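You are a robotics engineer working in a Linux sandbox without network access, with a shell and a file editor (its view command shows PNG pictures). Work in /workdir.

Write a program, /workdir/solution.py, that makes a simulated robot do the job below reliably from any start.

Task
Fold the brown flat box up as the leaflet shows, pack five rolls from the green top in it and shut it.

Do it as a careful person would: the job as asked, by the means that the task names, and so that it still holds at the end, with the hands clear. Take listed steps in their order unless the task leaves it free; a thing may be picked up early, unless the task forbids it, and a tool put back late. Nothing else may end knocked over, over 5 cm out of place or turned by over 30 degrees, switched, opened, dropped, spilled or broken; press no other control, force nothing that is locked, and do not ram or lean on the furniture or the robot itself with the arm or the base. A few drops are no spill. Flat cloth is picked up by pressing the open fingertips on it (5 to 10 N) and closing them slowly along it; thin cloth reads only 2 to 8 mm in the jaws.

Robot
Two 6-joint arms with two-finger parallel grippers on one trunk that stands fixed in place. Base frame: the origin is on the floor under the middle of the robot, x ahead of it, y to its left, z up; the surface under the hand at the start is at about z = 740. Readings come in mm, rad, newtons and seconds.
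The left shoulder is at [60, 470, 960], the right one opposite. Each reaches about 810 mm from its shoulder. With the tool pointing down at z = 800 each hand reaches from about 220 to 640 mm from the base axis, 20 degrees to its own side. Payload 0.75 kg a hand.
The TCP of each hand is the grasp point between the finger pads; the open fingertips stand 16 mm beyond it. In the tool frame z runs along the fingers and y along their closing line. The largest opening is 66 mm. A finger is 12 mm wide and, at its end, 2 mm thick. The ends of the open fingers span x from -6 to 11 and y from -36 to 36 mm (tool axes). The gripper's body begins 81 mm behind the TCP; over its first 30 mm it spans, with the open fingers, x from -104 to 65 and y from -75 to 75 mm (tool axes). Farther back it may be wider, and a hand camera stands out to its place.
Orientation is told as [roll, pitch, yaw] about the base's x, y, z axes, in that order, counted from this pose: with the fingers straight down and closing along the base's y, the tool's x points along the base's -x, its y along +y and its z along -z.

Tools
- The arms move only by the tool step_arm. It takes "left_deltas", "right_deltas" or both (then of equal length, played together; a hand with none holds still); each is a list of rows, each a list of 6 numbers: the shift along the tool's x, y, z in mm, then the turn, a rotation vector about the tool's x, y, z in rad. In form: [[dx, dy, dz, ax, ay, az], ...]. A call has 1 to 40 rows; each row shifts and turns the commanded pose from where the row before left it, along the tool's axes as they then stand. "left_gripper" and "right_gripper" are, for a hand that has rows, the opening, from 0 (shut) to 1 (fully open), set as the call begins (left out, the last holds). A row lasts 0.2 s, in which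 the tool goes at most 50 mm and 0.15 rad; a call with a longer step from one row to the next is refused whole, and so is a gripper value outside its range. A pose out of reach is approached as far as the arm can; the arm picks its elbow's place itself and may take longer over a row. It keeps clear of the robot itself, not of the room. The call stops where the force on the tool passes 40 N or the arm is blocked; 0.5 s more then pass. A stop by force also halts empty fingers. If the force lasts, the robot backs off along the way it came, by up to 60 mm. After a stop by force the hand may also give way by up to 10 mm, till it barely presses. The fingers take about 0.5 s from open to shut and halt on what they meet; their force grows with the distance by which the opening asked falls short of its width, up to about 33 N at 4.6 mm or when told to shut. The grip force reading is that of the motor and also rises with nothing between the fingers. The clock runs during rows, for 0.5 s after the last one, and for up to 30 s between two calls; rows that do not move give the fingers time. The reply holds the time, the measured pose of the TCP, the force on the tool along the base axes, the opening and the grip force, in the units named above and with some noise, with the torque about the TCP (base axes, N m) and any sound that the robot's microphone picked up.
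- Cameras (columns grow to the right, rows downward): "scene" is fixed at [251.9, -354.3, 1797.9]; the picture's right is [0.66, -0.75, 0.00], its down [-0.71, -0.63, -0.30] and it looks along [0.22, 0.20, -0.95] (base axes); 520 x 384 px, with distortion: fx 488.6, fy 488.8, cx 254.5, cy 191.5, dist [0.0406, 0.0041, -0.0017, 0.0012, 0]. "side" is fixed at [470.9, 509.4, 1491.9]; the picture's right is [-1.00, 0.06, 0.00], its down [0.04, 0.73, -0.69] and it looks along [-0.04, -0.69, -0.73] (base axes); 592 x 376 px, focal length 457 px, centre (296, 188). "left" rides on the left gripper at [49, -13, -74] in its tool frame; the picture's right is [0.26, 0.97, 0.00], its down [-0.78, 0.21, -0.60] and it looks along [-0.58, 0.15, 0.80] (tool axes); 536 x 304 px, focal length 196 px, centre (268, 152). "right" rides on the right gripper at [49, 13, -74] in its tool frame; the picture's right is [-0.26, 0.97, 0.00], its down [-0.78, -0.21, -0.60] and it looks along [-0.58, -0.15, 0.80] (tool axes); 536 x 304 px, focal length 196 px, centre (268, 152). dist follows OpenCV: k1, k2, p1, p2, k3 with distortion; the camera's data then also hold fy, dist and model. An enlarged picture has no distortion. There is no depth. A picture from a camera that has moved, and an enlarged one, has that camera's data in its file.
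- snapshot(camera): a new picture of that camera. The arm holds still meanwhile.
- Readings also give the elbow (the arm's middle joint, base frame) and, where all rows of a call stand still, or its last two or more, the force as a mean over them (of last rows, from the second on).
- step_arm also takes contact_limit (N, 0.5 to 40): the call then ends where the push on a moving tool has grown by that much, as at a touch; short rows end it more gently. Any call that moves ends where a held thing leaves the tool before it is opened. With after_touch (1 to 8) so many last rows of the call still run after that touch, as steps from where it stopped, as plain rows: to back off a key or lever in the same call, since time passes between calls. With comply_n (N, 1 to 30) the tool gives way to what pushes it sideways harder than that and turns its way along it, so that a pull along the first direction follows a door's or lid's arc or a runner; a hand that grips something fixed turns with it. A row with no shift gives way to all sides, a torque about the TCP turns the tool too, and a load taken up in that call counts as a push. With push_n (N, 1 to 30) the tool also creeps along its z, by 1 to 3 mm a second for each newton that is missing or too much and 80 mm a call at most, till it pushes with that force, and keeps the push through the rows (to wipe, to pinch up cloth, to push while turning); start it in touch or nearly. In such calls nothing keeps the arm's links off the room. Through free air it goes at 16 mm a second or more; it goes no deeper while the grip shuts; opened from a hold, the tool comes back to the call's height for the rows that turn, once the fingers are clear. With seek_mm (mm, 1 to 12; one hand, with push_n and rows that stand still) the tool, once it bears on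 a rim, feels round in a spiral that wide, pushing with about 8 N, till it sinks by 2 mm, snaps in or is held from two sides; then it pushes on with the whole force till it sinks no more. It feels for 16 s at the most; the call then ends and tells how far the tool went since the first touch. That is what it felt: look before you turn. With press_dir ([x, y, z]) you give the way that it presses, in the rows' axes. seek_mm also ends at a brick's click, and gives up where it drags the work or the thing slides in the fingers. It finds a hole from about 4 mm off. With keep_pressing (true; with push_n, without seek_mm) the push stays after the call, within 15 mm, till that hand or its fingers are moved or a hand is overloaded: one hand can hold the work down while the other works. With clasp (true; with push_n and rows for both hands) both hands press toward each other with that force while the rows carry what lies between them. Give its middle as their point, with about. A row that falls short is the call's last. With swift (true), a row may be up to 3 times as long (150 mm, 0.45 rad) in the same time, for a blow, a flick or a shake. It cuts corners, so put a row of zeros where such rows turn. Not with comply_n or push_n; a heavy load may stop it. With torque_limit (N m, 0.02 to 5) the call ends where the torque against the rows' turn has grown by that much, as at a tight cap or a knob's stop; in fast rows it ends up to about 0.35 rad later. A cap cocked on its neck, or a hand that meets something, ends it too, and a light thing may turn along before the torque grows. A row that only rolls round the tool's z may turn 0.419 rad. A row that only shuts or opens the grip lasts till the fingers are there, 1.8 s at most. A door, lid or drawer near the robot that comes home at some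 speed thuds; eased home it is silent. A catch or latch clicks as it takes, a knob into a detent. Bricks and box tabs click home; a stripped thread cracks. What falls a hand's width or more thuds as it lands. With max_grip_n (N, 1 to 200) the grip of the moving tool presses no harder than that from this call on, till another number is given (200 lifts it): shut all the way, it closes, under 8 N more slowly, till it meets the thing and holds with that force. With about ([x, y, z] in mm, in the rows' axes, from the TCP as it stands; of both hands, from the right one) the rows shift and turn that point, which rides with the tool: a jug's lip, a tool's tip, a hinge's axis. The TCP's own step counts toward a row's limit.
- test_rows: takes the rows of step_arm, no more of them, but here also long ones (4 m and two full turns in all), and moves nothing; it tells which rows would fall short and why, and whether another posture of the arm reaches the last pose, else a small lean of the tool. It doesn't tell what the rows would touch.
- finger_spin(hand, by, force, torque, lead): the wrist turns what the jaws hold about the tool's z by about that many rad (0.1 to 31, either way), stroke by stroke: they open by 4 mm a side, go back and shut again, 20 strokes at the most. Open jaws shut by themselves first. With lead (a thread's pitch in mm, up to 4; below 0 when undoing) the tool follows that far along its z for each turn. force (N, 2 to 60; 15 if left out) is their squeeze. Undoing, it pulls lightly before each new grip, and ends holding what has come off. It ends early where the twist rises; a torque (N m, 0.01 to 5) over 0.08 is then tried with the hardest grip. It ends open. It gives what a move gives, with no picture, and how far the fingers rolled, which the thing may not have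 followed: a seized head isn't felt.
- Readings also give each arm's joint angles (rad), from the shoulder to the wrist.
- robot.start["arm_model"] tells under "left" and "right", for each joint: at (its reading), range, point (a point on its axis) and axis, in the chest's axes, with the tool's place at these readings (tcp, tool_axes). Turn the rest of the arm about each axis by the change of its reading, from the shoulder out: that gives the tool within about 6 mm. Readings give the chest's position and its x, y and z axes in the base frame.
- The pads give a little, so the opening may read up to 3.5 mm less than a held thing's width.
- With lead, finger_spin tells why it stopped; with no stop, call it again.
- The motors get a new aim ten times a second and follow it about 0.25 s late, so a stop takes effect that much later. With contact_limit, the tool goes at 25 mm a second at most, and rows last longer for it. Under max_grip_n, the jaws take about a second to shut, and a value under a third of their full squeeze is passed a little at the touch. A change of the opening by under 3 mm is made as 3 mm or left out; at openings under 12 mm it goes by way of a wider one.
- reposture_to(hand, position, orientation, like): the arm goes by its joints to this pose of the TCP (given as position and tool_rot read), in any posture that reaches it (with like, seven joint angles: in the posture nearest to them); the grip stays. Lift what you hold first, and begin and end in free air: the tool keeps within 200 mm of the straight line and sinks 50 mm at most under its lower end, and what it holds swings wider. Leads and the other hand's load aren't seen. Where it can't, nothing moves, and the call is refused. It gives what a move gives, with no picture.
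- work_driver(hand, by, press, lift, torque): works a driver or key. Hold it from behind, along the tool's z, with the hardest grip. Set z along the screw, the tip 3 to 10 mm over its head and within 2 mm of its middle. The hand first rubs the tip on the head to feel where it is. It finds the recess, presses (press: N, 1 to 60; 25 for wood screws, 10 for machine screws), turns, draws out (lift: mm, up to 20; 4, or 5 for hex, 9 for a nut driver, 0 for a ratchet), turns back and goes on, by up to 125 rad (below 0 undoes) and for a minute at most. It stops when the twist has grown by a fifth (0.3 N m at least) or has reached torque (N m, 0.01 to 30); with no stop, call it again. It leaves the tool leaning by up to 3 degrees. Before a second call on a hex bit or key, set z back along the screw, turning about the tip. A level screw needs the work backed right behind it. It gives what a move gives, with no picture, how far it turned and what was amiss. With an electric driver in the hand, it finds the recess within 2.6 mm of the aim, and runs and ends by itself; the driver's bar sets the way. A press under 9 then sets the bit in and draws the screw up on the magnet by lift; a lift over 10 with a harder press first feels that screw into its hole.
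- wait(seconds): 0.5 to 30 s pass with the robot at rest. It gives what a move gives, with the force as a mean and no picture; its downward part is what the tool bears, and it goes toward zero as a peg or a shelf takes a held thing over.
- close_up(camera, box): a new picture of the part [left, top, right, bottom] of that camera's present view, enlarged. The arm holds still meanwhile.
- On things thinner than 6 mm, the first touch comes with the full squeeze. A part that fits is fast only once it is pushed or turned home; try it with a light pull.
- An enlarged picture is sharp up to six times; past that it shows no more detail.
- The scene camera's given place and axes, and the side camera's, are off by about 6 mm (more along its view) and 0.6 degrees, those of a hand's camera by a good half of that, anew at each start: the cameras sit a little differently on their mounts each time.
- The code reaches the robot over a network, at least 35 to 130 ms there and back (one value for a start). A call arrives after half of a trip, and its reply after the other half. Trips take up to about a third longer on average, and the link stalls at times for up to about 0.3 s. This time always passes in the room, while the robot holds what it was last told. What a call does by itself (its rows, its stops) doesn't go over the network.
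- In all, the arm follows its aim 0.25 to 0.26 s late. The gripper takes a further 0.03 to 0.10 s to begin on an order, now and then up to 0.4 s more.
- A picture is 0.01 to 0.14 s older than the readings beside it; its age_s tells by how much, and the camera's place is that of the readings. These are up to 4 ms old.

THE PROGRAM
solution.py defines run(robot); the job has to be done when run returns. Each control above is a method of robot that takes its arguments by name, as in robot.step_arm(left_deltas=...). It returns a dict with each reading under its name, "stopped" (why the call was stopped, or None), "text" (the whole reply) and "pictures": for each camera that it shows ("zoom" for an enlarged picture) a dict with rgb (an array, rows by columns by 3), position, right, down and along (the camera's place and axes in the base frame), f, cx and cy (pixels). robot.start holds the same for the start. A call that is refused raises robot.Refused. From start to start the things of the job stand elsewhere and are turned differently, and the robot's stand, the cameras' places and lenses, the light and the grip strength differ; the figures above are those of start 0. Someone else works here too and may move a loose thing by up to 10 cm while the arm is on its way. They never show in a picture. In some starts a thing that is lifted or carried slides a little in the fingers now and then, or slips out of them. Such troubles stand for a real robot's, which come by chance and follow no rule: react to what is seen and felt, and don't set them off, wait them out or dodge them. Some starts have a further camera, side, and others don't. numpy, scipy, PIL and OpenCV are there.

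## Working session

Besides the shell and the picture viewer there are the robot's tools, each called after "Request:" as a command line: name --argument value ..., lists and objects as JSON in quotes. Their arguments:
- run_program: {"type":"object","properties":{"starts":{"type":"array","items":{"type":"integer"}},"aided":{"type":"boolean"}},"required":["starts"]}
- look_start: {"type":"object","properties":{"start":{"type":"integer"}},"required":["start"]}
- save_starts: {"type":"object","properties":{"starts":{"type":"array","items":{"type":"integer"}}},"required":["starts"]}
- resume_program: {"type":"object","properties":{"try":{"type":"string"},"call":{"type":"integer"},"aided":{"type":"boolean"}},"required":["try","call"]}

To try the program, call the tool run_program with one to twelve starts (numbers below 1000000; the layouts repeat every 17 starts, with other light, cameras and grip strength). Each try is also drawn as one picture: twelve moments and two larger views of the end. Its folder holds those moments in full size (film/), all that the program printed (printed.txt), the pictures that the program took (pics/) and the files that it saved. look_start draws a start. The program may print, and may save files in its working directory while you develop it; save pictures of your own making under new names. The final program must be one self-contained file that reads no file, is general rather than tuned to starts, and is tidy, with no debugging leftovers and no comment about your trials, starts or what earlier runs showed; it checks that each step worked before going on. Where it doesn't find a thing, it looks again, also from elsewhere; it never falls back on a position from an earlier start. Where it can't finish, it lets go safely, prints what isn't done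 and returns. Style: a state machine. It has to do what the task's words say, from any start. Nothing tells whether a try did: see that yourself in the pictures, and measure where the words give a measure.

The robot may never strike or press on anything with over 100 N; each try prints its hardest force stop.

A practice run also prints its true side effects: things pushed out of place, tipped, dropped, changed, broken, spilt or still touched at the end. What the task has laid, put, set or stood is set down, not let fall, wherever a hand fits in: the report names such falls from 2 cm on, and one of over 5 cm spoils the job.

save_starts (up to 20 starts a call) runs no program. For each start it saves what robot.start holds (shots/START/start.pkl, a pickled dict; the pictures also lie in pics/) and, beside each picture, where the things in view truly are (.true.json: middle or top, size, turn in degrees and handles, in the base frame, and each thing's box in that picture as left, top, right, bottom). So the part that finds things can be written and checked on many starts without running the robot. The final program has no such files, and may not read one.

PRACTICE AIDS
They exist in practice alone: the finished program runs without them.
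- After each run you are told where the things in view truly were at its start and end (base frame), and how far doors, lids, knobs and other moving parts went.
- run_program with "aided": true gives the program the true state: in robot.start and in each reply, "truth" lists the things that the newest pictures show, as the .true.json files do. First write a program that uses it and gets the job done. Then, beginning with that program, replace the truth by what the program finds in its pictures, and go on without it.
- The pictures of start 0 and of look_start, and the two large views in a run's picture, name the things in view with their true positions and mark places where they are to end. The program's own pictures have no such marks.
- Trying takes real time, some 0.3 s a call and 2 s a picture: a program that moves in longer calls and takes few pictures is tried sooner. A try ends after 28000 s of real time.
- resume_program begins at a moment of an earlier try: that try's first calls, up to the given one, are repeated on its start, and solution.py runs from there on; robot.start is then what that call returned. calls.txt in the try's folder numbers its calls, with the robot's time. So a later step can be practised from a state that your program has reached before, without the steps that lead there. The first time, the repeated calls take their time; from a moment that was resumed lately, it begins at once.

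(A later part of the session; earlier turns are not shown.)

```bash
cd /workdir; cat src/6_job.py | sed -n 430,900p
```

```text
                  step=14)
        for stages in (((22, 122), (29, 100), (35, 76)), ((40, 58), (46, 53))):
            hand.push([paddle(across, 90, lid, at) for lid, at in stages], step=8, settle=1)

    def push_back_wall_up(self, across, back, lid):
        """Sets the back wall upright under a lid that is folded already, and slides one finger up onto the lid."""
        hand = self.right
        path = [across.inner(44 * xz(fold) + 4.5 * EX, -45, 20) for fold in np.linspace(back - 30, 91, 6)]
        hand.move([shift(*across.frame[:3, 0] * 50) @ path[0], path[0]], step=25, settle=1)
        hand.push(path, step=5, settle=1)
        hand.push([across.inner(vec(3, 0, WALL + 2), -45, 20)], step=3)
        for at, width in ((8, 20), (22, 35), (36, 50), (50, OPEN)):
            hand.push([paddle(across, 90, lid + 4, at, width)], width, step=5)

    def lower_lid(self, across, rise):
        """Presses the lid down, as hard as its wings need, until it is open by this angle; gives the angle reached."""
        hand, goal, press = self.right, paddle(across, 90, 90 - rise, 48), self.right.press
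        fingertip = TIP - across.side * OPEN / 2 * EY
        for _ in range(4):
            hand.push([goal], step=3, press=press, at=-across.side * OPEN / 2)
            miss = (apply(hand.pose, fingertip) - apply(goal, fingertip)) @ across.frame[:3, :3] @ xz(90 - rise)
            if miss < 1.5 or press >= 18:
                break
            press = min(press + 0.6 * miss, 18)
        return rise + math.degrees(miss / 48)

    def tuck_in(self, front, behind, rise):
        """Holds the tuck flap bent in while the lid comes down, until its end is behind the front wall."""
        hand, tuck = self.left, self.world.fold("tuck")
        hand.move([poke(front, 115, 50), poke(front, 115, 105), poke(front, *tuck_face(rise, tuck, 32, 10))],
                  step=15, settle=1)
        for folds in ((tuck, 80, 100), (118,)):
            hand.push([poke(front, *tuck_face(rise, fold, 32)) for fold in folds], step=6, settle=1)
        for aim, fold, r in ((20, 118, 30), (16, 114, 27), (12, 108, 22)):
            rise = max(self.lower_lid(behind, aim), 12)
            hand.push([poke(front, *tuck_face(rise, fold, r))], step=4)
        hand.move([poke(front, 100, 68), poke(front, 130, 100)], step=15)

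    # ---- rolls

    def plan_carry(self, hand, roll, spots, others):
        """The least tilted poses to take a roll and to put it on the first of the spots within reach, or None."""
        for tilt in range(0, 53, 4):
            take = roll_hold(hand.name, roll, tilt, others, self.world.box())
            for spot in () if take is None else spots:
                put = roll_hold(hand.name, spot, tilt, others, self.world.box())
                if put is not None:
                    return take, put, spot
        return None

    def carry(self, hand, roll, spots, others):
        """Takes a roll, carries it no higher than it must and sets it down on one of the spots; gives that spot."""
        aimed = None
        for _ in range(5):
            plan = self.plan_carry(hand, roll, spots, others)
            if plan is None:
                raise Setback("a roll cannot be carried to its place")
            take, put, spot = plan
            if aimed is not None and np.linalg.norm(roll - aimed) < 20:
                break
            hand.travel(up(42) @ take @ shift(12, 0, -18), OPEN, above=100)
            seen = find_rolls(hand.look(), roll - 110, roll + 110, floor_at(self.world.box(), roll), 1.0)
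            others = [nearest(seen, other, 25) for other in others]
            seen = [found for found in seen if all(np.linalg.norm(found - other) > 25 for other in others)]
            if not seen:
                raise Setback("a roll is not where it was")
            aimed, roll = roll, nearest(seen, roll)
        else:
            raise Setback("a roll does not stay where it is")
        hand.move([up(50) @ take, up(22) @ take], settle=2, tolerance=2.5)
        hand.push([take], step=15)
        if hand.pose[2, 3] > take[2, 3] + 9:
            raise Setback("something is in the fingers' way")
        hand.settle(1, 2.5)
        hand.set_width(0)
        if not 48 < hand.width < 57:
            raise Setback("the roll is not in the jaws")
        high = up(hand.pose[2, 3] - take[2, 3])
        hand.taken_at, put = high @ take, high @ put
        if self.in_box(spot) and not self.in_box(roll):
            self.lift_over_wall(hand, put, spot)
        else:
            hand.travel(up(OVER_ROLLS) @ put, above=OVER_ROLLS + 23, settle=1, tolerance=2)
        self.set_down(hand, put)
        return spot

    def lift_over_wall(self, hand, put, spot):
        """Brings a roll low up to the box, sees that the box is still there and lifts the roll over the front wall."""
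        box = self.world.box()
        local = apply(inverse(box), vec(*spot, 0))

        def pose(y, z):
            return frame(pos=box[:3, :3] @ vec(-0.4 * local[0], y - local[1], z)) @ put

        hand.travel(pose(145, OVER_ROLLS), above=OVER_ROLLS + 23)
        view = self.box_view()
        if outline_clash(view, self.world.box_in(view), panel_frames(self.world.folds())) > 0.5:
            raise Setback("the box has been moved")
        over = [pose(140, OVER_WALLS - 8), pose(130, OVER_WALLS), pose(12, OVER_WALLS), pose(12, OVER_ROLLS)]
        hand.move(over + [up(OVER_ROLLS) @ put], step=40, settle=1, tolerance=2)

    @staticmethod
    def set_down(hand, pose):
        hand.move([up(1) @ pose], step=15, settle=1)
        if hand.pose[2, 3] > pose[2, 3] + 11:
            raise Setback("something is in the roll's way")
        hand.taken_at, held = None, hand.width > 46
        hand.set_width(60, rows=1)
        hand.move([up(70) @ pose])
        if not held:
            raise Setback("the roll has slipped from the jaws")

    def shift_roll(self, hand, index, allowed, cost):
        """Carries a roll low over the top to the best of the allowed spots that is free."""
        others = self.rolls[:index] + self.rolls[index + 1:]
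        spots = [spot for area in self.green for spot in sorted(filter(allowed, area), key=cost)
                 if all(np.linalg.norm(spot - other) > 63 for other in others)]
        self.rolls[index] = self.carry(hand, self.rolls[index], spots, others)

    @staticmethod
    def is_aside(point, margin=0):
        return (point - margin > (270, 165)).all() and np.linalg.norm(point - SHOULDER["left"][:2]) + margin < 650

    def put_aside(self, index):
        """Brings a roll on the top to the left, off the place where the box is folded and near the left hand."""
        left, right = (np.linalg.norm(self.rolls[index] - SHOULDER[name][:2]) for name in ("left", "right"))
        hand = self.right if left > max(right, 680) else self.left
        self.park(hand.other)
        if min(left, right) > 700:
            self.shift_roll(hand, index, lambda spot: np.linalg.norm(spot - SHOULDER[hand.name][:2]) < 665,
                            lambda spot: np.linalg.norm(spot - self.rolls[index]))
        if hand is self.right:
            self.shift_roll(hand, index, lambda spot: spot[0] > 330, lambda spot: np.linalg.norm(spot - (380, -10)))
            self.park(hand)
        self.shift_roll(self.left, index, lambda spot: self.is_aside(spot, 12),
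                        lambda spot: 5 * abs(spot[1] - 210) + spot[0])

    # ---- states

    def survey(self):
        self.locate(np.radians(np.arange(-180, 180, 4)))
        self.calibrate(self.right, vec(0, -70, 0), (((-60, -50, 115), 80, 0, 0), ((-20, 70, 95), 110, 20, -90),
                                                    ((-100, 40, 95), -140, 18, -130)))
        self.park(self.right)
        self.calibrate(self.left, vec(0, 150, 0), (((-20, 90, 115), -80, 20, 0), ((-90, 70, 95), -60, 15, -45),
                                                   ((20, 70, 90), -70, 35, 50)))
        return "clear"

    def clear(self):
        for _ in range(3):
            self.list_rolls()
            if len(self.rolls) < ROLLS:
                raise Setback(f"only {len(self.rolls)} rolls are to be seen")
            if all(self.is_aside(roll) for roll in self.rolls):
                return "near_side"
            for index in sorted(range(len(self.rolls)), key=lambda i: -self.rolls[i][1]):
                if not self.is_aside(self.rolls[index]):
                    self.put_aside(index)
        raise Setback("the rolls do not stay aside")

    def near_side(self):
        self.park(self.left)
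        if self.world.fold("near side") < 30:
            self.drag_blank()
        self.fold_flap("near side", 78, 148)
        return "far_side"

    def far_side(self):
        self.bring(SIDES_PLACE)
        self.fold_flap("far side", 78, 148)
        return "lip"

    def lip(self):
        self.bring(SIDES_PLACE, 35, 12)
        self.fold_flap("rim", 20, 64)
        return "back_ears"

    def back_ears(self):
        self.turn_ears_in(self.right, "back")
        return "front_ears"

    def front_ears(self):
        self.turn_ears_in(self.left, "front")
        return "front_wall"

    def front_wall(self):
        self.bring(FOLDING_PLACE, 30, 10)
        for _ in range(4):
            front, lip = self.look_at_front()
            if lip > 150:
                self.unpin()
                self.right.travel(self.world.box() @ pointing(vec(88, -60, 110), 90, 24, 180))
                self.hold_front(LOCKING_HOLD, -22)
                return "lock"
            if front > 26:
                return "lip_over"
            self.pin(self.right)
            self.lift_front(front, max(lip, 15))
        raise Setback("the front wall does not stay up")

    def lip_over(self):
        self.roll_lip_over()
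        self.push_lip_down()
        return "lock"

    def lock(self):
        if self.clicks < 2:
            self.press_tabs_home()
        self.let_front_go()
        front, lip = self.look_at_front()
        if front < 84 or lip < 150 or self.clicks < 2:
            raise Setback("the front wall has not locked")
        self.world.expect(LOCKED, 1)
        return "lid_flaps"

    def lid_flaps(self):
        self.park(self.left)
        for name, (enough, last) in LID_FLAPS.items():
            if self.world.fold(name) < enough - 6:
                self.bring(on_table(418, -110), 60 if name != "near wing" or self.world.x[0] > 408 else 8, 10)
                self.fold_flap(name, enough, last)
        return "to_rolls"

    def to_rolls(self):
        if self.packing_place is None:
            self.packing_place = on_table(395, min([60] + [roll[1] - 148 for roll in self.rolls]))
        if self.box_is_at(self.packing_place, 40, 12):
            return "back_wall"
        if self.world.x[1] < -60:
            self.bring(FOLDING_PLACE, 50, 10)
            self.right.travel(self.world.box() @ pointing(vec(0, -220, 110), 90, 20), OPEN)
        self.hold_front(-40, -22, 30)
        start, held = self.world.box(), self.left.goal
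        self.left.push([up(1) @ between(start, self.packing_place, k) @ inverse(start) @ held for k in (0.3, 0.6, 1)],
                       step=15, settle=1)
        self.world.moved_to(self.packing_place)
        self.let_front_go()
        self.observe(self.left)
        if not self.box_is_at(self.packing_place, 30, 10):
            raise Setback("the box does not come to the rolls")
        return "back_wall"

    def back_wall(self):
        for _ in range(3):
            if self.look_at_lid()[0] > 15:
                self.park(self.right)
                return "pack"
            self.crease_back()
        raise Setback("the lid does not stay off the top")

    def crease_back(self):
        """Tips the empty box forward, goes under the lid and raises it once, so that it stays off the top."""
        left, right = self.left, self.right
        self.hold_front(0, 0)
        across, box, held = Across(right, "back"), self.world.box(), left.goal
        right.travel(across.inner(vec(250, 0, 40), -45, 20), 20, above=150)

        def tipped(angle):
            return box @ about(vec(0, 83, 0), turn_deg(-EX, angle)) @ inverse(box) @ held

        left.push([tipped(angle) for angle in (5, 10, 17)], twist=0.06)
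        right.push([paddle(across, back, lid, width=20) for back, lid in ((14, 0), (20, 2), (25, 4))], step=16)
        left.push([tipped(angle) for angle in (12, 6, 0)], twist=0.06, press=3)
        rise = (33, 7), (42, 9), (52, 11), (62, 12), (72, 12), (80, 12)
        right.push([paddle(across, back, lid, width=20) for back, lid in rise], step=14)
        right.push([paddle(across, back, lid, width=20) for back, lid in rise[-2::-1] + ((22, 3), (12, 0))]
                   + [across.inner(vec(260, 0, 45), -45, 20)], step=20)
        self.let_front_go()
        self.world.expect({"back": 24, "lid": 0}, 8)

    def look_at_lid(self):
        """Gives the folds of the back wall and of the lid."""
        self.look_from(self.right, self.world.box() @ pointing(vec(-150, -170, 200), 20, 5), LID_OPTIONS, above=200)
        return self.world.fold("back"), self.world.fold("lid")

    def pack(self):
        for _ in range(2 * ROLLS):
            inside = self.rolls_in_box()
            seats = {seat: apply(self.world.box(), vec(*seat, 0))[:2] for seat in ROLL_SEATS}
            self.packed = [seat for seat in self.packed if any(np.linalg.norm(seats[seat] - roll) < 14 for roll in inside)]
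            if len(self.packed) == ROLLS:
                return "shut"
            strays = [roll for roll in inside if all(np.linalg.norm(seats[seat] - roll) >= 14 for seat in self.packed)]
            if not (strays or self.rolls):
                self.list_rolls()
            if not (strays or self.rolls):
                raise Setback("a roll is missing")
            seat = next(seat for seat in ROLL_SEATS if seat not in self.packed)
            for roll in strays or self.rolls:
                others = [other for other in inside + self.rolls if other is not roll]
                if self.plan_carry(self.left, roll, [seats[seat]], others):
                    break
            else:
                if not strays:
                    self.put_aside(0)
                    continue
            self.rolls = [other for other in self.rolls if other is not roll]
            self.carry(self.left, roll, [seats[seat]], others)
            self.packed.append(seat)
        raise Setback("the rolls do not stay in their places")

    def shut(self):
        back, lid = self.look_at_lid()
        if lid < 25 and not self.box_is_at(self.packing_place, 45, 15):
            return "to_rolls"
        front, behind = Across(self.left, "front"), Across(self.right, "back")
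        self.look_from(self.left, poke(front, 125, 80, -35))
        self.left.move([poke(front, 100, 42), poke(front, 83, 42)], 0, step=12, settle=1)
        self.right.travel(behind.inner(vec(260, 0, 45), -45, 20), 20, above=200)
        if lid < 25:
            self.swing_lid_up(behind, back + 0.7 * lid - 9)
        else:
            self.push_back_wall_up(behind, back, lid)
        for rise in (36, 30, 25):
            reached = self.lower_lid(behind, rise)
        if reached > 33:
            raise Setback("the lid's wings do not go in")
        self.tuck_in(front, behind, reached)
        for rise in (7, 3):
            self.lower_lid(behind, rise)
        off = paddle(behind, 90, 84, 48)
        self.right.send(self.right.plan([off], 1, 0.1) + self.right.plan([off @ shift(0, 0, -70)], 20, 0.1))
        self.world.expect({"back": 88, "lid": 90, "tuck": 88, "near wing": 88, "far wing": 88,
                           "near back ear": 90, "far back ear": 90}, 2)
        return "check"

    def check(self):
        hand = self.left

        def pose(height):
            return self.world.box() @ pointing(vec(0, 55, height), 0, 0, 90)

        self.park(self.right)
        for least in (-9, 3, 6):
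            self.look_from(hand, self.world.box() @ pointing(vec(-30, 150, 110), -70, 10), LID_OPTIONS)
            gap = 180 - self.world.fold("back") - self.world.fold("lid")
            if gap > 14:
                break
            if gap < least:
                self.park()
                return "done"
            hand.travel(pose(100), 50)
            hand.move([pose(90)], step=10, settle=1)
            hand.push([pose(60), pose(54)], step=4, press=2 + max(least, 0), settle=2)
            hand.send(hand.plan([pose(60)], 2, 0.1) + hand.plan([pose(110)], 25, 0.1))
        raise Setback("the lid does not stay shut")

    def let_go(self):
        """Sets down what is carried, opens both hands and lifts them clear."""
        self.pinning = None
        for hand in (self.left, self.right):
            hand.drop_plans()
            back, hand.taken_at = hand.taken_at, None
            if back is not None and hand.width > 46:
                hand.travel(up(30) @ back, above=90)
                self.set_down(hand, back)
            elif hand.pose[2, 3] < TABLE_Z + 130:
                hand.set_width(min(max(hand.width + 12, 30), OPEN), grip=FULL_GRIP)
                hand.move([hand.pose @ shift(0, 0, -75)], step=15)

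    def recover(self, unsure):
        """Lets go, finds the box again and measures the folds that were being worked on."""
        self.let_go()
        guesses = LID_GUESSES if LID_OPTIONS in unsure else [{}]
        self.locate(self.world.x[2] + np.radians(np.arange(-45, 46, 3)), guesses)
        if unsure:
            view = self.box_view()
            for options in unsure:
                self.world.see(view, options, reach=24)


Step = collections.namedtuple("Step", "words retry unsure")
STEPS = {
    "survey": Step("finding the box", "survey", []),
    "clear": Step("putting the rolls aside", "clear", []),
    "near_side": Step("folding up the near side", "near_side", [options_for("near side")]),
    "far_side": Step("folding up the far side", "far_side", [options_for("far side")]),
    "lip": Step("creasing the front wall's lip", "lip", [FRONT_OPTIONS]),
    "back_ears": Step("turning in the back ears", "back_ears", [options_for(ear) for ear in EARS["back"]]),
    "front_ears": Step("turning in the front ears", "front_ears", [options_for(ear) for ear in EARS["front"]]),
    "front_wall": Step("folding up the front wall", "front_wall", [FRONT_OPTIONS]),
    "lip_over": Step("folding the lip over", "front_wall", [LOCK_OPTIONS]),
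    "lock": Step("locking the front wall", "front_wall", [LOCK_OPTIONS]),
    "lid_flaps": Step("folding the lid's flaps", "lid_flaps", [options_for(flap) for flap in LID_FLAPS]),
    "to_rolls": Step("bringing the box to the rolls", "to_rolls", []),
    "back_wall": Step("creasing the back wall", "back_wall", [LID_OPTIONS]),
    "pack": Step("packing the rolls", "to_rolls", []),
    "shut": Step("shutting the lid", "shut", [LID_OPTIONS, options_for("tuck")]),
    "check": Step("pressing the lid home", "shut", [LID_OPTIONS, options_for("tuck")]),
}
TRIES = 6


def run(robot, job=None, state="survey"):
    job = job or Job(robot)
    setbacks, failed = collections.Counter(), None
    while state != "done" and max(setbacks.values(), default=0) < TRIES:
        try:
            if failed:
                job.recover(STEPS[failed].unsure)
            failed = None
            state = getattr(job, state)()
        except (Setback, robot.Refused) as trouble:
            failed = failed or state
            print(f"Setback in {STEPS[failed].words}: {trouble}")
            setbacks[failed] += 1
            state = STEPS[failed].retry
    if state == "done":
        print("The box is folded, packed with five rolls and shut.")
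        return
    with contextlib.suppress(Setback, robot.Refused):
        job.let_go()
        job.park()
    print("Not done:", ", ".join(step.words for step in list(STEPS.values())[list(STEPS).index(state):]))
```

```bash
cd /workdir; cat src/4_rig.py src/5_moves.py
```

```text
# ------------------------------------------------------------------------------------------------------------ arms

LEVER = vec(450, 450, 350, 200, 200, 40)
STIFFNESS = vec(43, 265, 227, 10.4, 37, 10.4) * 1e3
FULL_GRIP = 200


def pose_read(reading, hand):
    rot = Rotation.from_euler("xyz", reading[hand + "_tool_rot"]).as_matrix() @ DOWN
    return frame(rot, reading[hand + "_position"])


def row_of(a, b):
    d = inverse(a) @ b
    return [float(x) for x in (*d[:3, 3], *rotvec_of(d[:3, :3]))]


class Hand:
    """One arm with its gripper and camera. It is led by its joints, ahead of them by what their friction takes."""

    def __init__(self, name, robot, world):
        self.name, self.robot, self.world = name, robot, world
        self.read(robot.start)
        self.learned = {1: np.zeros(6), -1: np.zeros(6)}
        self.taken_at, self.clicks, self.other = None, 0, None
        self.start_here()
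        picture = robot.start["pictures"][name]
        self.given_mount, self.fitted_mount = inverse(self.reading) @ View(name, picture).given, None
        self.view(picture)

    def read(self, reading):
        self.reading = pose_read(reading, self.name)
        listed = np.delete(reading[self.name + "_joint angles"], 2)
        q = joints_for(self.name, self.reading, listed)
        self.q = listed if q is None or abs(listed[4]) < 0.1 else q
        self.width, self.grip = reading[self.name + "_width"], reading[self.name + "_grasp_force"]
        self.force = np.linalg.norm(reading[self.name + "_ft_force"])

    def start_here(self):
        self.sent, self.aim = self.reading, self.q.copy()
        self.way, self.lag, self.run_up, self.press = np.zeros(6), np.zeros(6), np.zeros(6), 0.0

    def drop_plans(self):
        """Forgets what was planned and not played."""
        commanded = joints_for(self.name, self.sent, self.q)
        self.aim, self.press = self.q.copy(), 0.0
        self.lag = np.zeros(6) if commanded is None else np.clip(self.q - commanded, -0.03, 0.03)

    @property
    def pose(self):
        return self.world.tool(self.name, self.q)

    @property
    def goal(self):
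        return self.world.tool(self.name, self.aim)

    def joints(self, pose):
        offset = self.world.x[JOINT_OFFSET[self.name]]
        q = joints_for(self.name, pose, self.aim + offset)
        if q is None:
            raise Setback(f"a pose is out of the {self.name} hand's reach")
        return q - offset

    def wrist_turn(self, pose):
        """How far the last joint is turned at a pose; large where it is out of reach."""
        q = joints_for(self.name, pose)
        return 9.0 if q is None else abs(q[5])

    def friction_lag(self, q, way):
        behind = apply(arm_frames(self.name, q)[-1], vec(0, 0, -90))
        reach = np.linalg.norm((behind - SHOULDER[self.name])[:2])
        forward = vec(-4, -17, -6, -3, -7, -4) * 1e-3 + self.learned[1]
        backward = vec(3, max(12 + 0.1 * (reach - 280), 12), 10, 4, 3, 3) * 1e-3 + self.learned[-1]
        return np.where(way > 0, forward, backward)

    def plan(self, poses, step=30.0, twist=0.11, press=0.0, at=0.0):
        """Commands that carry the tool through true poses, at last pressing down with a point of its closing line."""
        commands, self.run_up = [], np.zeros(6)
        poses = spaced([self.goal] + list(poses), step, twist)
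        for pose, push in zip(poses, np.linspace(self.press, press, len(poses) + 1)[1:]):
            q = self.joints(pose)
            dq = q - self.aim
            way = np.where(np.abs(dq) < 1e-6, self.way, np.sign(dq))
            self.run_up = np.where(way == self.way, self.run_up, 0) + np.abs(dq)
            self.lag += np.clip(self.friction_lag(q, way) - self.lag, -8 * np.abs(dq), 8 * np.abs(dq))
            self.aim, self.way = q, way
            wrench = np.concatenate([-push * EZ, np.cross(pose[:3, :3] @ (TIP + at * EY), -push * EZ)])
            lead = jacobian(self.name, q).T @ wrench / STIFFNESS
            lead[1] *= np.interp(self.lag[1], (-0.01, 0.02), (1.0, 1.35))
            commands.append(arm_frames(self.name, q - self.lag + lead)[-1])
        self.press = press
        return commands

    def correction(self):
        """The next command that takes up what is left of the joints' misses."""
        miss = self.aim - self.q
        for j in np.flatnonzero(np.abs(miss) * LEVER > 0.5):
            way = np.sign(miss[j])
            ahead = self.q[j] - (self.aim[j] - self.lag[j])
            usual = self.friction_lag(self.aim, np.full(6, way))[j]
            if way != self.way[j] or way * (ahead - usual) > 0.004:
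                self.lag[j] = usual + way * 0.002
            else:
                self.lag[j] -= 0.8 * miss[j]
            self.way[j] = way
        return arm_frames(self.name, self.aim - self.lag)[-1]

    def send(self, commands, width=None, grip=None):
        """Plays commands, with an opening in mm and a limit on the grip in N."""
        orders, stops = {} if grip is None else {"max_grip_n": grip}, 0
        if width is not None:
            orders[self.name + "_gripper"] = float(np.clip(width / OPEN, 0, 1))
        while commands:
            commands = spaced([self.sent] + commands, 48, 0.14)
            part, commands = commands[:40], commands[40:]
            orders[self.name + "_deltas"] = [row_of(a, b) for a, b in zip([self.sent] + part, part)]
            reply = self.robot.step_arm(**orders)
            self.read(reply)
            self.other.read(reply)
            self.sent = part[-1]
            self.listen(reply)
            beyond = next((key for key in reply if "out of reach" in key), None)
            if reply["stopped"]:
                row, kept = re.search(r"row (\d+)", reply["stopped"]), self.other.sent
                self.other.sent = self.other.reading
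                self.reset_commands(reply)
                stops += 1
                if not ("left the tool" in reply["stopped"] and row) or self.taken_at is not None or stops > 4:
                    self.other.start_here()
                    self.start_here()
                    raise Setback(reply["stopped"])
                commands = part[int(row.group(1)) - 1:] + commands
                if self.other.press or self.other.width < 20:
                    self.other.send([kept])
            elif beyond:
                self.reset_commands(reply)
                self.start_here()
                raise Setback(beyond)

    def reset_commands(self, reply):
        """After a stop the commanded pose is not known; this makes it that of the readings."""
        position, angles, joints = (list(reply[f"{self.name}_{key}"]) for key in ("position", "tool_rot", "joint angles"))
        self.sent = self.reading
        with contextlib.suppress(self.robot.Refused):
            self.listen(self.robot.reposture_to(hand=self.name, position=position, orientation=angles, like=joints))

    def listen(self, reply):
        self.clicks += str(reply.get("heard", "")).count("click")

    def push(self, poses, width=None, grip=None, settle=0, tolerance=1.0, **way):
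        """Goes through poses, in touch with something or not, and corrects the last up to `settle` times."""
        self.send(self.plan(poses, **way), width, grip)
        self.settle(settle, tolerance)

    def move(self, poses, width=None, grip=None, settle=0, tolerance=1.0, **way):
        """Goes through poses in free air, and learns from the miss how the joints lag."""
        self.send(self.plan(poses, **way), width, grip)
        for j in np.flatnonzero(self.run_up > 0.02):
            self.learned[int(self.way[j])][j] += 0.4 * np.clip(self.q[j] - self.aim[j], -0.015, 0.015)
        self.settle(settle, tolerance)

    def settle(self, times, tolerance):
        for _ in range(times):
            mm, degrees = apart(self.goal @ shift(*TIP), self.pose @ shift(*TIP))
            if mm < tolerance and degrees < tolerance / 2:
                return
            self.send([self.correction()])

    def set_width(self, width, rows=2, grip=None):
        self.send([self.sent] * rows, width, grip)

    def travel(self, goal, width=None, above=110.0, then=(), **way):
        """Goes up, across and down to a pose, turning the wrist the way that keeps it off its stops."""
        a, b = self.pose, goal.copy()
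        a[2, 3], b[2, 3] = max(a[2, 3], TABLE_Z + above), max(b[2, 3], TABLE_Z + above)
        a, b = (pose if (near := within_reach(self.name, pose, 6)) is None else near for pose in (a, b))
        qa = self.joints(a) + self.world.x[JOINT_OFFSET[self.name]]
        qb = joints_for(self.name, b)
        if qb is None:
            raise Setback(f"a pose is out of the {self.name} hand's reach")
        if abs(qb[3]) > 2:
            qb = joints_for(self.name, b, np.zeros(6))
        path = [frame(arm_frames(self.name, qa + k * (qb - qa))[-1][:3, :3], a[:3, 3] + k * (b - a)[:3, 3])
                for k in np.linspace(0, 1, 7)]
        path = [pose if (near := within_reach(self.name, pose, 5)) is None else near for pose in path]
        grip = FULL_GRIP if self.taken_at is None else None
        self.move(path + [goal, *then], width, grip, step=45, twist=0.13, **way)

    def view(self, picture):
        view = View(self.name, picture)
        if self.fitted_mount is None and self.width > OPEN - 4:
            self.fitted_mount = fit_mount(view, self.given_mount, self.width)
        q = joints_for(self.name, view.given @ inverse(self.given_mount), self.q)
        view.joints = self.q.copy() if q is None or abs(self.q[4]) < 0.1 else q
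        view.mount = self.given_mount if self.fitted_mount is None else self.fitted_mount
        view.pose = self.world.camera(view)
        return view

    def look(self):
        view = self.view(self.robot.snapshot(camera=self.name)["pictures"][self.name])
        view.hide(view.pose @ inverse(view.mount), self.width)
        view.hide(self.other.pose, self.other.width)
        return view


def jaws(base, side, point, roll, width, lean=0.0):
    """Jaws that close along a frame's x, with the inner fingertip at a point and the outer one rolled up."""
    rot = turn_deg(-EY, roll) @ turn_deg(EX, lean) @ np.column_stack([side * EY, side * EX, -EZ])
    return base @ frame(rot, point - rot @ (TIP - side * width / 2 * EY))


class Across:
    """Poses of a hand whose jaws close across one of the box's creases, in that crease's frame."""

    def __init__(self, hand, name, along=0.0, lean=0.0):
        self.hand, self.local, self.lean = hand, crease_frame(name, along), lean
        turns = {}
        for self.side in (1, -1):
            upright = within_reach(hand.name, self.inner(vec(0, 0, 20), 0, OPEN, 0))
            turns[self.side] = 9.0 if upright is None else hand.wrist_turn(upright)
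        self.side = min(turns, key=turns.get)

    @property
    def frame(self):
        return self.hand.world.box() @ self.local

    def inner(self, point, roll, width, lean=None):
        return jaws(self.frame, self.side, point, roll, width, self.lean if lean is None else lean)

    def middle(self, point, roll, width, lean=None):
        return self.inner(point - width / 2 * xz(roll), roll, width, lean)

    def outer(self, point, roll, width=OPEN, lean=None):
        return self.inner(point - width * xz(roll), roll, width, lean)

    def inner_tip(self):
        return apply(inverse(self.frame) @ self.hand.pose, TIP - self.side * self.hand.width / 2 * EY)
# ----------------------------------------------------------------------------------------------------------- moves

PRESSED = -0.5
MOST_ROLL = 47
PAD_SLOPE = 5.0
BACK_SLOPE = 24.7
FLAP_ALONG = {"near side": 0, "far side": -45, "near wing": -227, "far wing": -245, "tuck": 0, "rim": 0}


def up(mm):
    return shift(0, 0, mm)


def span(length, pin, fold, roll):
    """With the inner fingertip `pin` before the crease: the opening at which the outer finger meets the flap, and
    how far up its pad the flap's edge is."""
    over = length * sin(fold - roll) - pin * sin(roll) - HALF * cos(roll)
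    if fold - roll > 90 - PAD_SLOPE:
        return (pin * sin(fold) + HALF + HALF * cos(fold)) / sin(fold - roll), over
    reach = (length * cos(fold) + pin) * cos(roll) + (length * sin(fold) - HALF) * sin(roll)
    return reach + HALF * sin(fold - roll) - sin(PAD_SLOPE) * over, over


def rest_after(fold):
    """Where a crease springs back to from a fold."""
    return max(0.59 * (fold - 15), 0.0)


class FlapPass:
    """One pass of one hand over a flap: the inner finger pins the card, the outer one rolls the flap up and over.
    On a flat flap, `outer` (0 to 1) shifts the press from the inner finger to the outer one."""

    def __init__(self, across, name, outer):
        self.across, self.hand, self.name, self.slid = across, across.hand, name, False
        self.length = FLAP_LENGTH[name]
        self.start = max(self.hand.world.fold(name), 0.0)
        extent = span(self.length, 0, self.start, 0)[0]
        self.pin = min(61 - extent, 12 if self.start < 8 else 0.8 * self.length)
        self.width = min(extent + self.pin + (5 if self.start < 38 else 11), OPEN)
        self.outer = outer if self.start < 6 else 0.0
        self.roll = np.interp(self.start, (6, 10, 30), (-2.4, -1.5, 1)) - 1.2 * self.outer

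    def over(self, height=None):
        if height is None:
            height = max(self.length * sin(self.start) + 14, 30)
        return self.across.inner(vec(-self.pin, 0, height), self.roll, self.width)

    def lean(self):
        """The lean along the crease that keeps the wrist from lying straight as the hand rolls."""
        def bend(lean):
            poses = (self.across.inner(vec(-20, 0, 30), roll, 2, lean) for roll in range(25, 53, 7))
            return min(0.4, *(0 if (q := joints_for(self.hand.name, pose)) is None else q[4] for pose in poses))
        return max((0, 10, -10), key=lambda lean: bend(lean) - abs(lean) * 1e-3)

    def draw_in(self):
        """Draws the outer fingertip along the top against the flap's edge, so that the inner one lands as far from
        the crease as the jaws allow. If it stood on the rim, the lip would bend at its second crease instead."""
        hand, at = self.hand, self.across.side * self.width / 2

        def pose(height):
            return self.across.outer(vec(self.width - self.pin, 0, height - HALF), -6.5, self.width)

        down = hand.plan([pose(0)], 3, 0.05) + hand.plan([pose(-1)], 0.5, 0.1, 5, at)
        self.pin += 9
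        hand.send(down + hand.plan([pose(-1)], 2, 0.1, 5, at))

    def land(self):
        hand = self.hand
        at = -self.across.side * self.width * np.interp(self.start, (6, 10, 30), (0.25, 0.45, 0.5)) * (1 - self.outer)
        hand.move([self.over()], settle=1)
        hand.move([self.over(5)], step=15, settle=2, tolerance=0.8)
        if self.name == "rim":
            self.draw_in()
        hand.send(hand.plan([self.over(0)], 4, 0.1) + hand.plan([self.over(PRESSED)], 0.3, 0.1, 14, at))
        if not 21 < hand.force < 28:
            hand.push([self.over(PRESSED)], press=np.clip(39 - hand.force, 4, 24), at=at)

    def fold(self, last):
        """Folds the flap toward `last` as far as this hold allows; gives how far that is."""
        hand, across, length, start = self.hand, self.across, self.length, self.start
        side, lean = across.side, self.lean()
        outward = unit((across.frame[:3, 3] - SHOULDER[hand.name])[:2]) @ across.frame[:2, 0]
        press = min(hand.press, 14) + np.interp(outward, (-0.7, 0, 0.7), (-2, 1, 5))
        tip, pin, pull, first = self.pin, self.pin, 0.0, []
        if start < 38:
            hand.set_width(self.width - 14, rows=1, grip=8)
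            tip, pin, pull = -across.inner_tip()[0], hand.width + 0.5 - span(length, 0, start, 0)[0], 3.0
            first = hand.plan([across.inner(vec(-tip - pull, 0, PRESSED), self.roll, hand.width)], 2, 0.025,
                              press, -side * hand.width / 4)
        over = span(length, pin, start, 0)[1]
        most = next((roll for roll in range(MOST_ROLL, 20, -3)
                     if spare_reach(hand.name, across.inner(vec(-tip - 6, 0, 0), roll, 15, lean)) > 12), 20)
        rolls = np.linspace(0, most, 48)
        folds = [a + min(math.degrees(math.asin(min((over + pin * sin(a) + HALF * cos(a)) / length, 1))), 80)
                 for a in rolls]
        end = last if folds[-1] - most > 43 else min(folds[-1], last)
        pad = most + PAD_SLOPE
        while span(length, pin, end, most)[0] < 3 or (
                end > 140 and (length * cos(end) + pin) * cos(pad) + (length * sin(end) - HALF) * sin(pad) < 0):
            end -= 1

        def at(fold):
            roll = np.interp(fold, folds, rolls)
            width = span(length, pin, fold, roll)[0]
            point = vec(-tip - pull * (1 + min((fold - start) / 40, 1)), 0, PRESSED)
            return across.inner(point, roll, width, lean * np.clip((roll - 12) / 20, 0, 1)), width

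        stops = np.linspace(start, end, math.ceil((end - start) / 22) + 1)
        for a, b in zip(stops, stops[1:]):
            width, press = at(b)[1], max(press - max(hand.force - 30, 0) - 1.5 * (a > 60), 6)
            path = hand.plan([at(fold)[0] for fold in np.linspace(a, b, 4)[1:]], 4, 0.035 if a < 25 else 0.06,
                             press, -side * width / 2)
            grip = 5 if self.name == "rim" and a > 30 else 9 if b < 70 else 13
            try:
                hand.send(first + path, max(width - (6 if b < 100 else 1.5), 0), grip)
            except Setback:
                end = (a + b) / 2
                break
            if self.name == "rim" and a < 6 and hand.width < 61.5:
                end, self.slid = b, hand.grip > 3
                break
            first = []
        tip, pull = -across.inner_tip()[0], 0.0
        hand.push([at(end)[0]], press=4, at=-side * hand.width / 2)
        back = max(rest_after(end), start) - 6
        for fold in np.linspace(end, back, math.ceil((end - back) / 24) + 1)[1:]:
            pose, width = at(fold)
            hand.push([pose], width + 1, FULL_GRIP, step=8, twist=0.1, press=3, at=-side * width / 2)
        hand.send(hand.plan([up(3) @ pose], 2, 0.1) + hand.plan([up(length + 14) @ pose], 25, 0.1))
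        return end


FINGERTIP = np.array([(x, y, 0) for x in (-4.65, 4.65) for y in (0, 3.1)])


def ear_pose(hand, name, fold, width=20.0, gap=0.0):
    """One fingertip low on the outer face of an ear that stands at this fold, leaning away from the other hand."""
    s, e = (1 if "far" in name else -1), (1 if "front" in name else -1)
    box, ear = hand.world.box(), panel_frames({PANELS[name][0]: 77, name: fold})[name]
    point, normal = apply(ear, vec(118.5 * s, 126 * e, -HALF)), -ear[:3, 2]
    lean = turn_deg(EY, s * np.interp(fold, (20, 70, 140), (5, 0, -16)))
    pose = within_reach(hand.name, box @ about(point, lean) @ pointing(point, -90 * e, 24, 180), 19)
    if pose is None:
        raise Setback(f"the {name} is out of reach")
    clear = (-(FINGERTIP * (1, -s * e, 1)) @ (inverse(box) @ pose)[:3, :3].T @ normal).max()
    aside = box[:3, :3] @ (normal * clear + s * gap * EX)
    return frame(pos=aside) @ pose @ shift(0, s * e * width / 2, 0)


def ear_view(name):
    """Where a hand looks at an ear from, in the box's frame."""
    s, e = (1 if "far" in name else -1), (1 if "front" in name else -1)
    return pointing(vec(50 * s - 20, 125 * e, 100), -75 * e, 10)


def lip_point(front, lip, r, off=0.0):
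    """A point on the outer face of the rim and inner wall, r from the rim's crease (the front crease's frame)."""
    return (WALL * xz(front) + RIM * xz(front + min(0.75 * lip, 90)) + (r - RIM) * xz(front + lip)
            + (HALF + off) * xz(front + lip - 90))


def front_folds(front, lip):
    rim = min(0.75 * lip, 82)
    return {"front": front, "rim": rim, "inner": lip - rim}


def side_pose(box, name, r, fold, out=0.0, lift=0.0):
    """The right hand astride a side wall, r from its crease, leaning to the back."""
    s = 1 if "far" in name else -1
    tip = vec(s * (106.5 + r * cos(fold) + out), -25, r * sin(fold) + lift)
    return box @ about(tip, turn_deg(EY, s * (90 - fold))) @ pointing(tip, 90, 25, 180)


def paddle(across, back, lid, at=134.0, width=OPEN):
    """The back of the inner finger under the lid, `at` from its crease."""
    roll = -45
    end = WALL * xz(back) + LID * xz(back + lid) + HALF * xz(back + lid - 90)
    tip = end - (LID - at) * xz(max(back + lid, 90 + BACK_SLOPE + roll))
    return across.inner(tip + 3.1 * xz(roll) * np.clip((160 - back - lid) / 50, 0, 1), roll, width)


def poke(across, y, z, roll=-50):
    """Shut fingertips that come from before the front wall, at a point of the box's middle plane."""
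    return across.inner(vec(y - 81.6, 0, z - HALF) + 3.1 * xz(roll), roll, 0)


def tuck_face(rise, fold, r, off=0.0):
    """y and z of a point on the tuck flap's outer face, with the lid risen by an angle from shut."""
    way = rise - fold
    return (vec(-81.6 + LID * cos(rise), 54.2 + LID * sin(rise)) + r * vec(cos(way), sin(way))
            + (HALF + off) * vec(-sin(way), cos(way)))


def is_in(box, point):
    return (np.abs(apply(inverse(box), vec(*point, 0))[:2]) < (106, 81)).all()


def floor_at(box, point):
    return TABLE_Z + CARD if is_in(box, point) else TABLE_Z


def roll_hold(hand, point, tilt, others, box):
    """The pose in which a hand, so much tilted, has a roll with its fingers clear of other rolls and walls, or None."""
    if np.linalg.norm(point - SHOULDER[hand][:2]) > 600 + HAND * sin(tilt):
        return None
    outward, spare = bearing(point - SHOULDER[hand][:2]), 12 if tilt < 42 else 5
    for toward in outward + np.array(sorted(range(-85, 91, 5), key=abs)):
        pose = pointing(vec(*point, floor_at(box, point) + 13), toward, tilt) @ shift(0, 0, 6)
        parts = apply(pose, [(TIP[0], side * 39, 8) for side in (1, -1)] + [(65, y, -81) for y in (-45, 0, 45)])
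        low = parts[parts[:, 2] < TABLE_Z + ROLL_HEIGHT + 12, :2]
        if (all(np.linalg.norm(low - other, axis=1).min() > ROLL_RADIUS + 15 for other in others)
                and clear_of_walls(box, pose) and all(is_handy(hand, up(z) @ pose, spare) for z in (0, 65))):
            return pose
    return None


def clear_of_walls(box, pose):
    """Whether the open fingers stay off the walls of the box as the tool comes straight down to a pose."""
    fingers = apply(inverse(box) @ pose, [finger_section(side, 62, back) for side in (1, -1) for back in (0, 25, 48)])
    beyond = np.maximum(np.abs(fingers[..., 0]) - 106, np.abs(fingers[..., 1] + 2.5) - 75)
    return (beyond < 0).all() or (beyond > 13).all()
```

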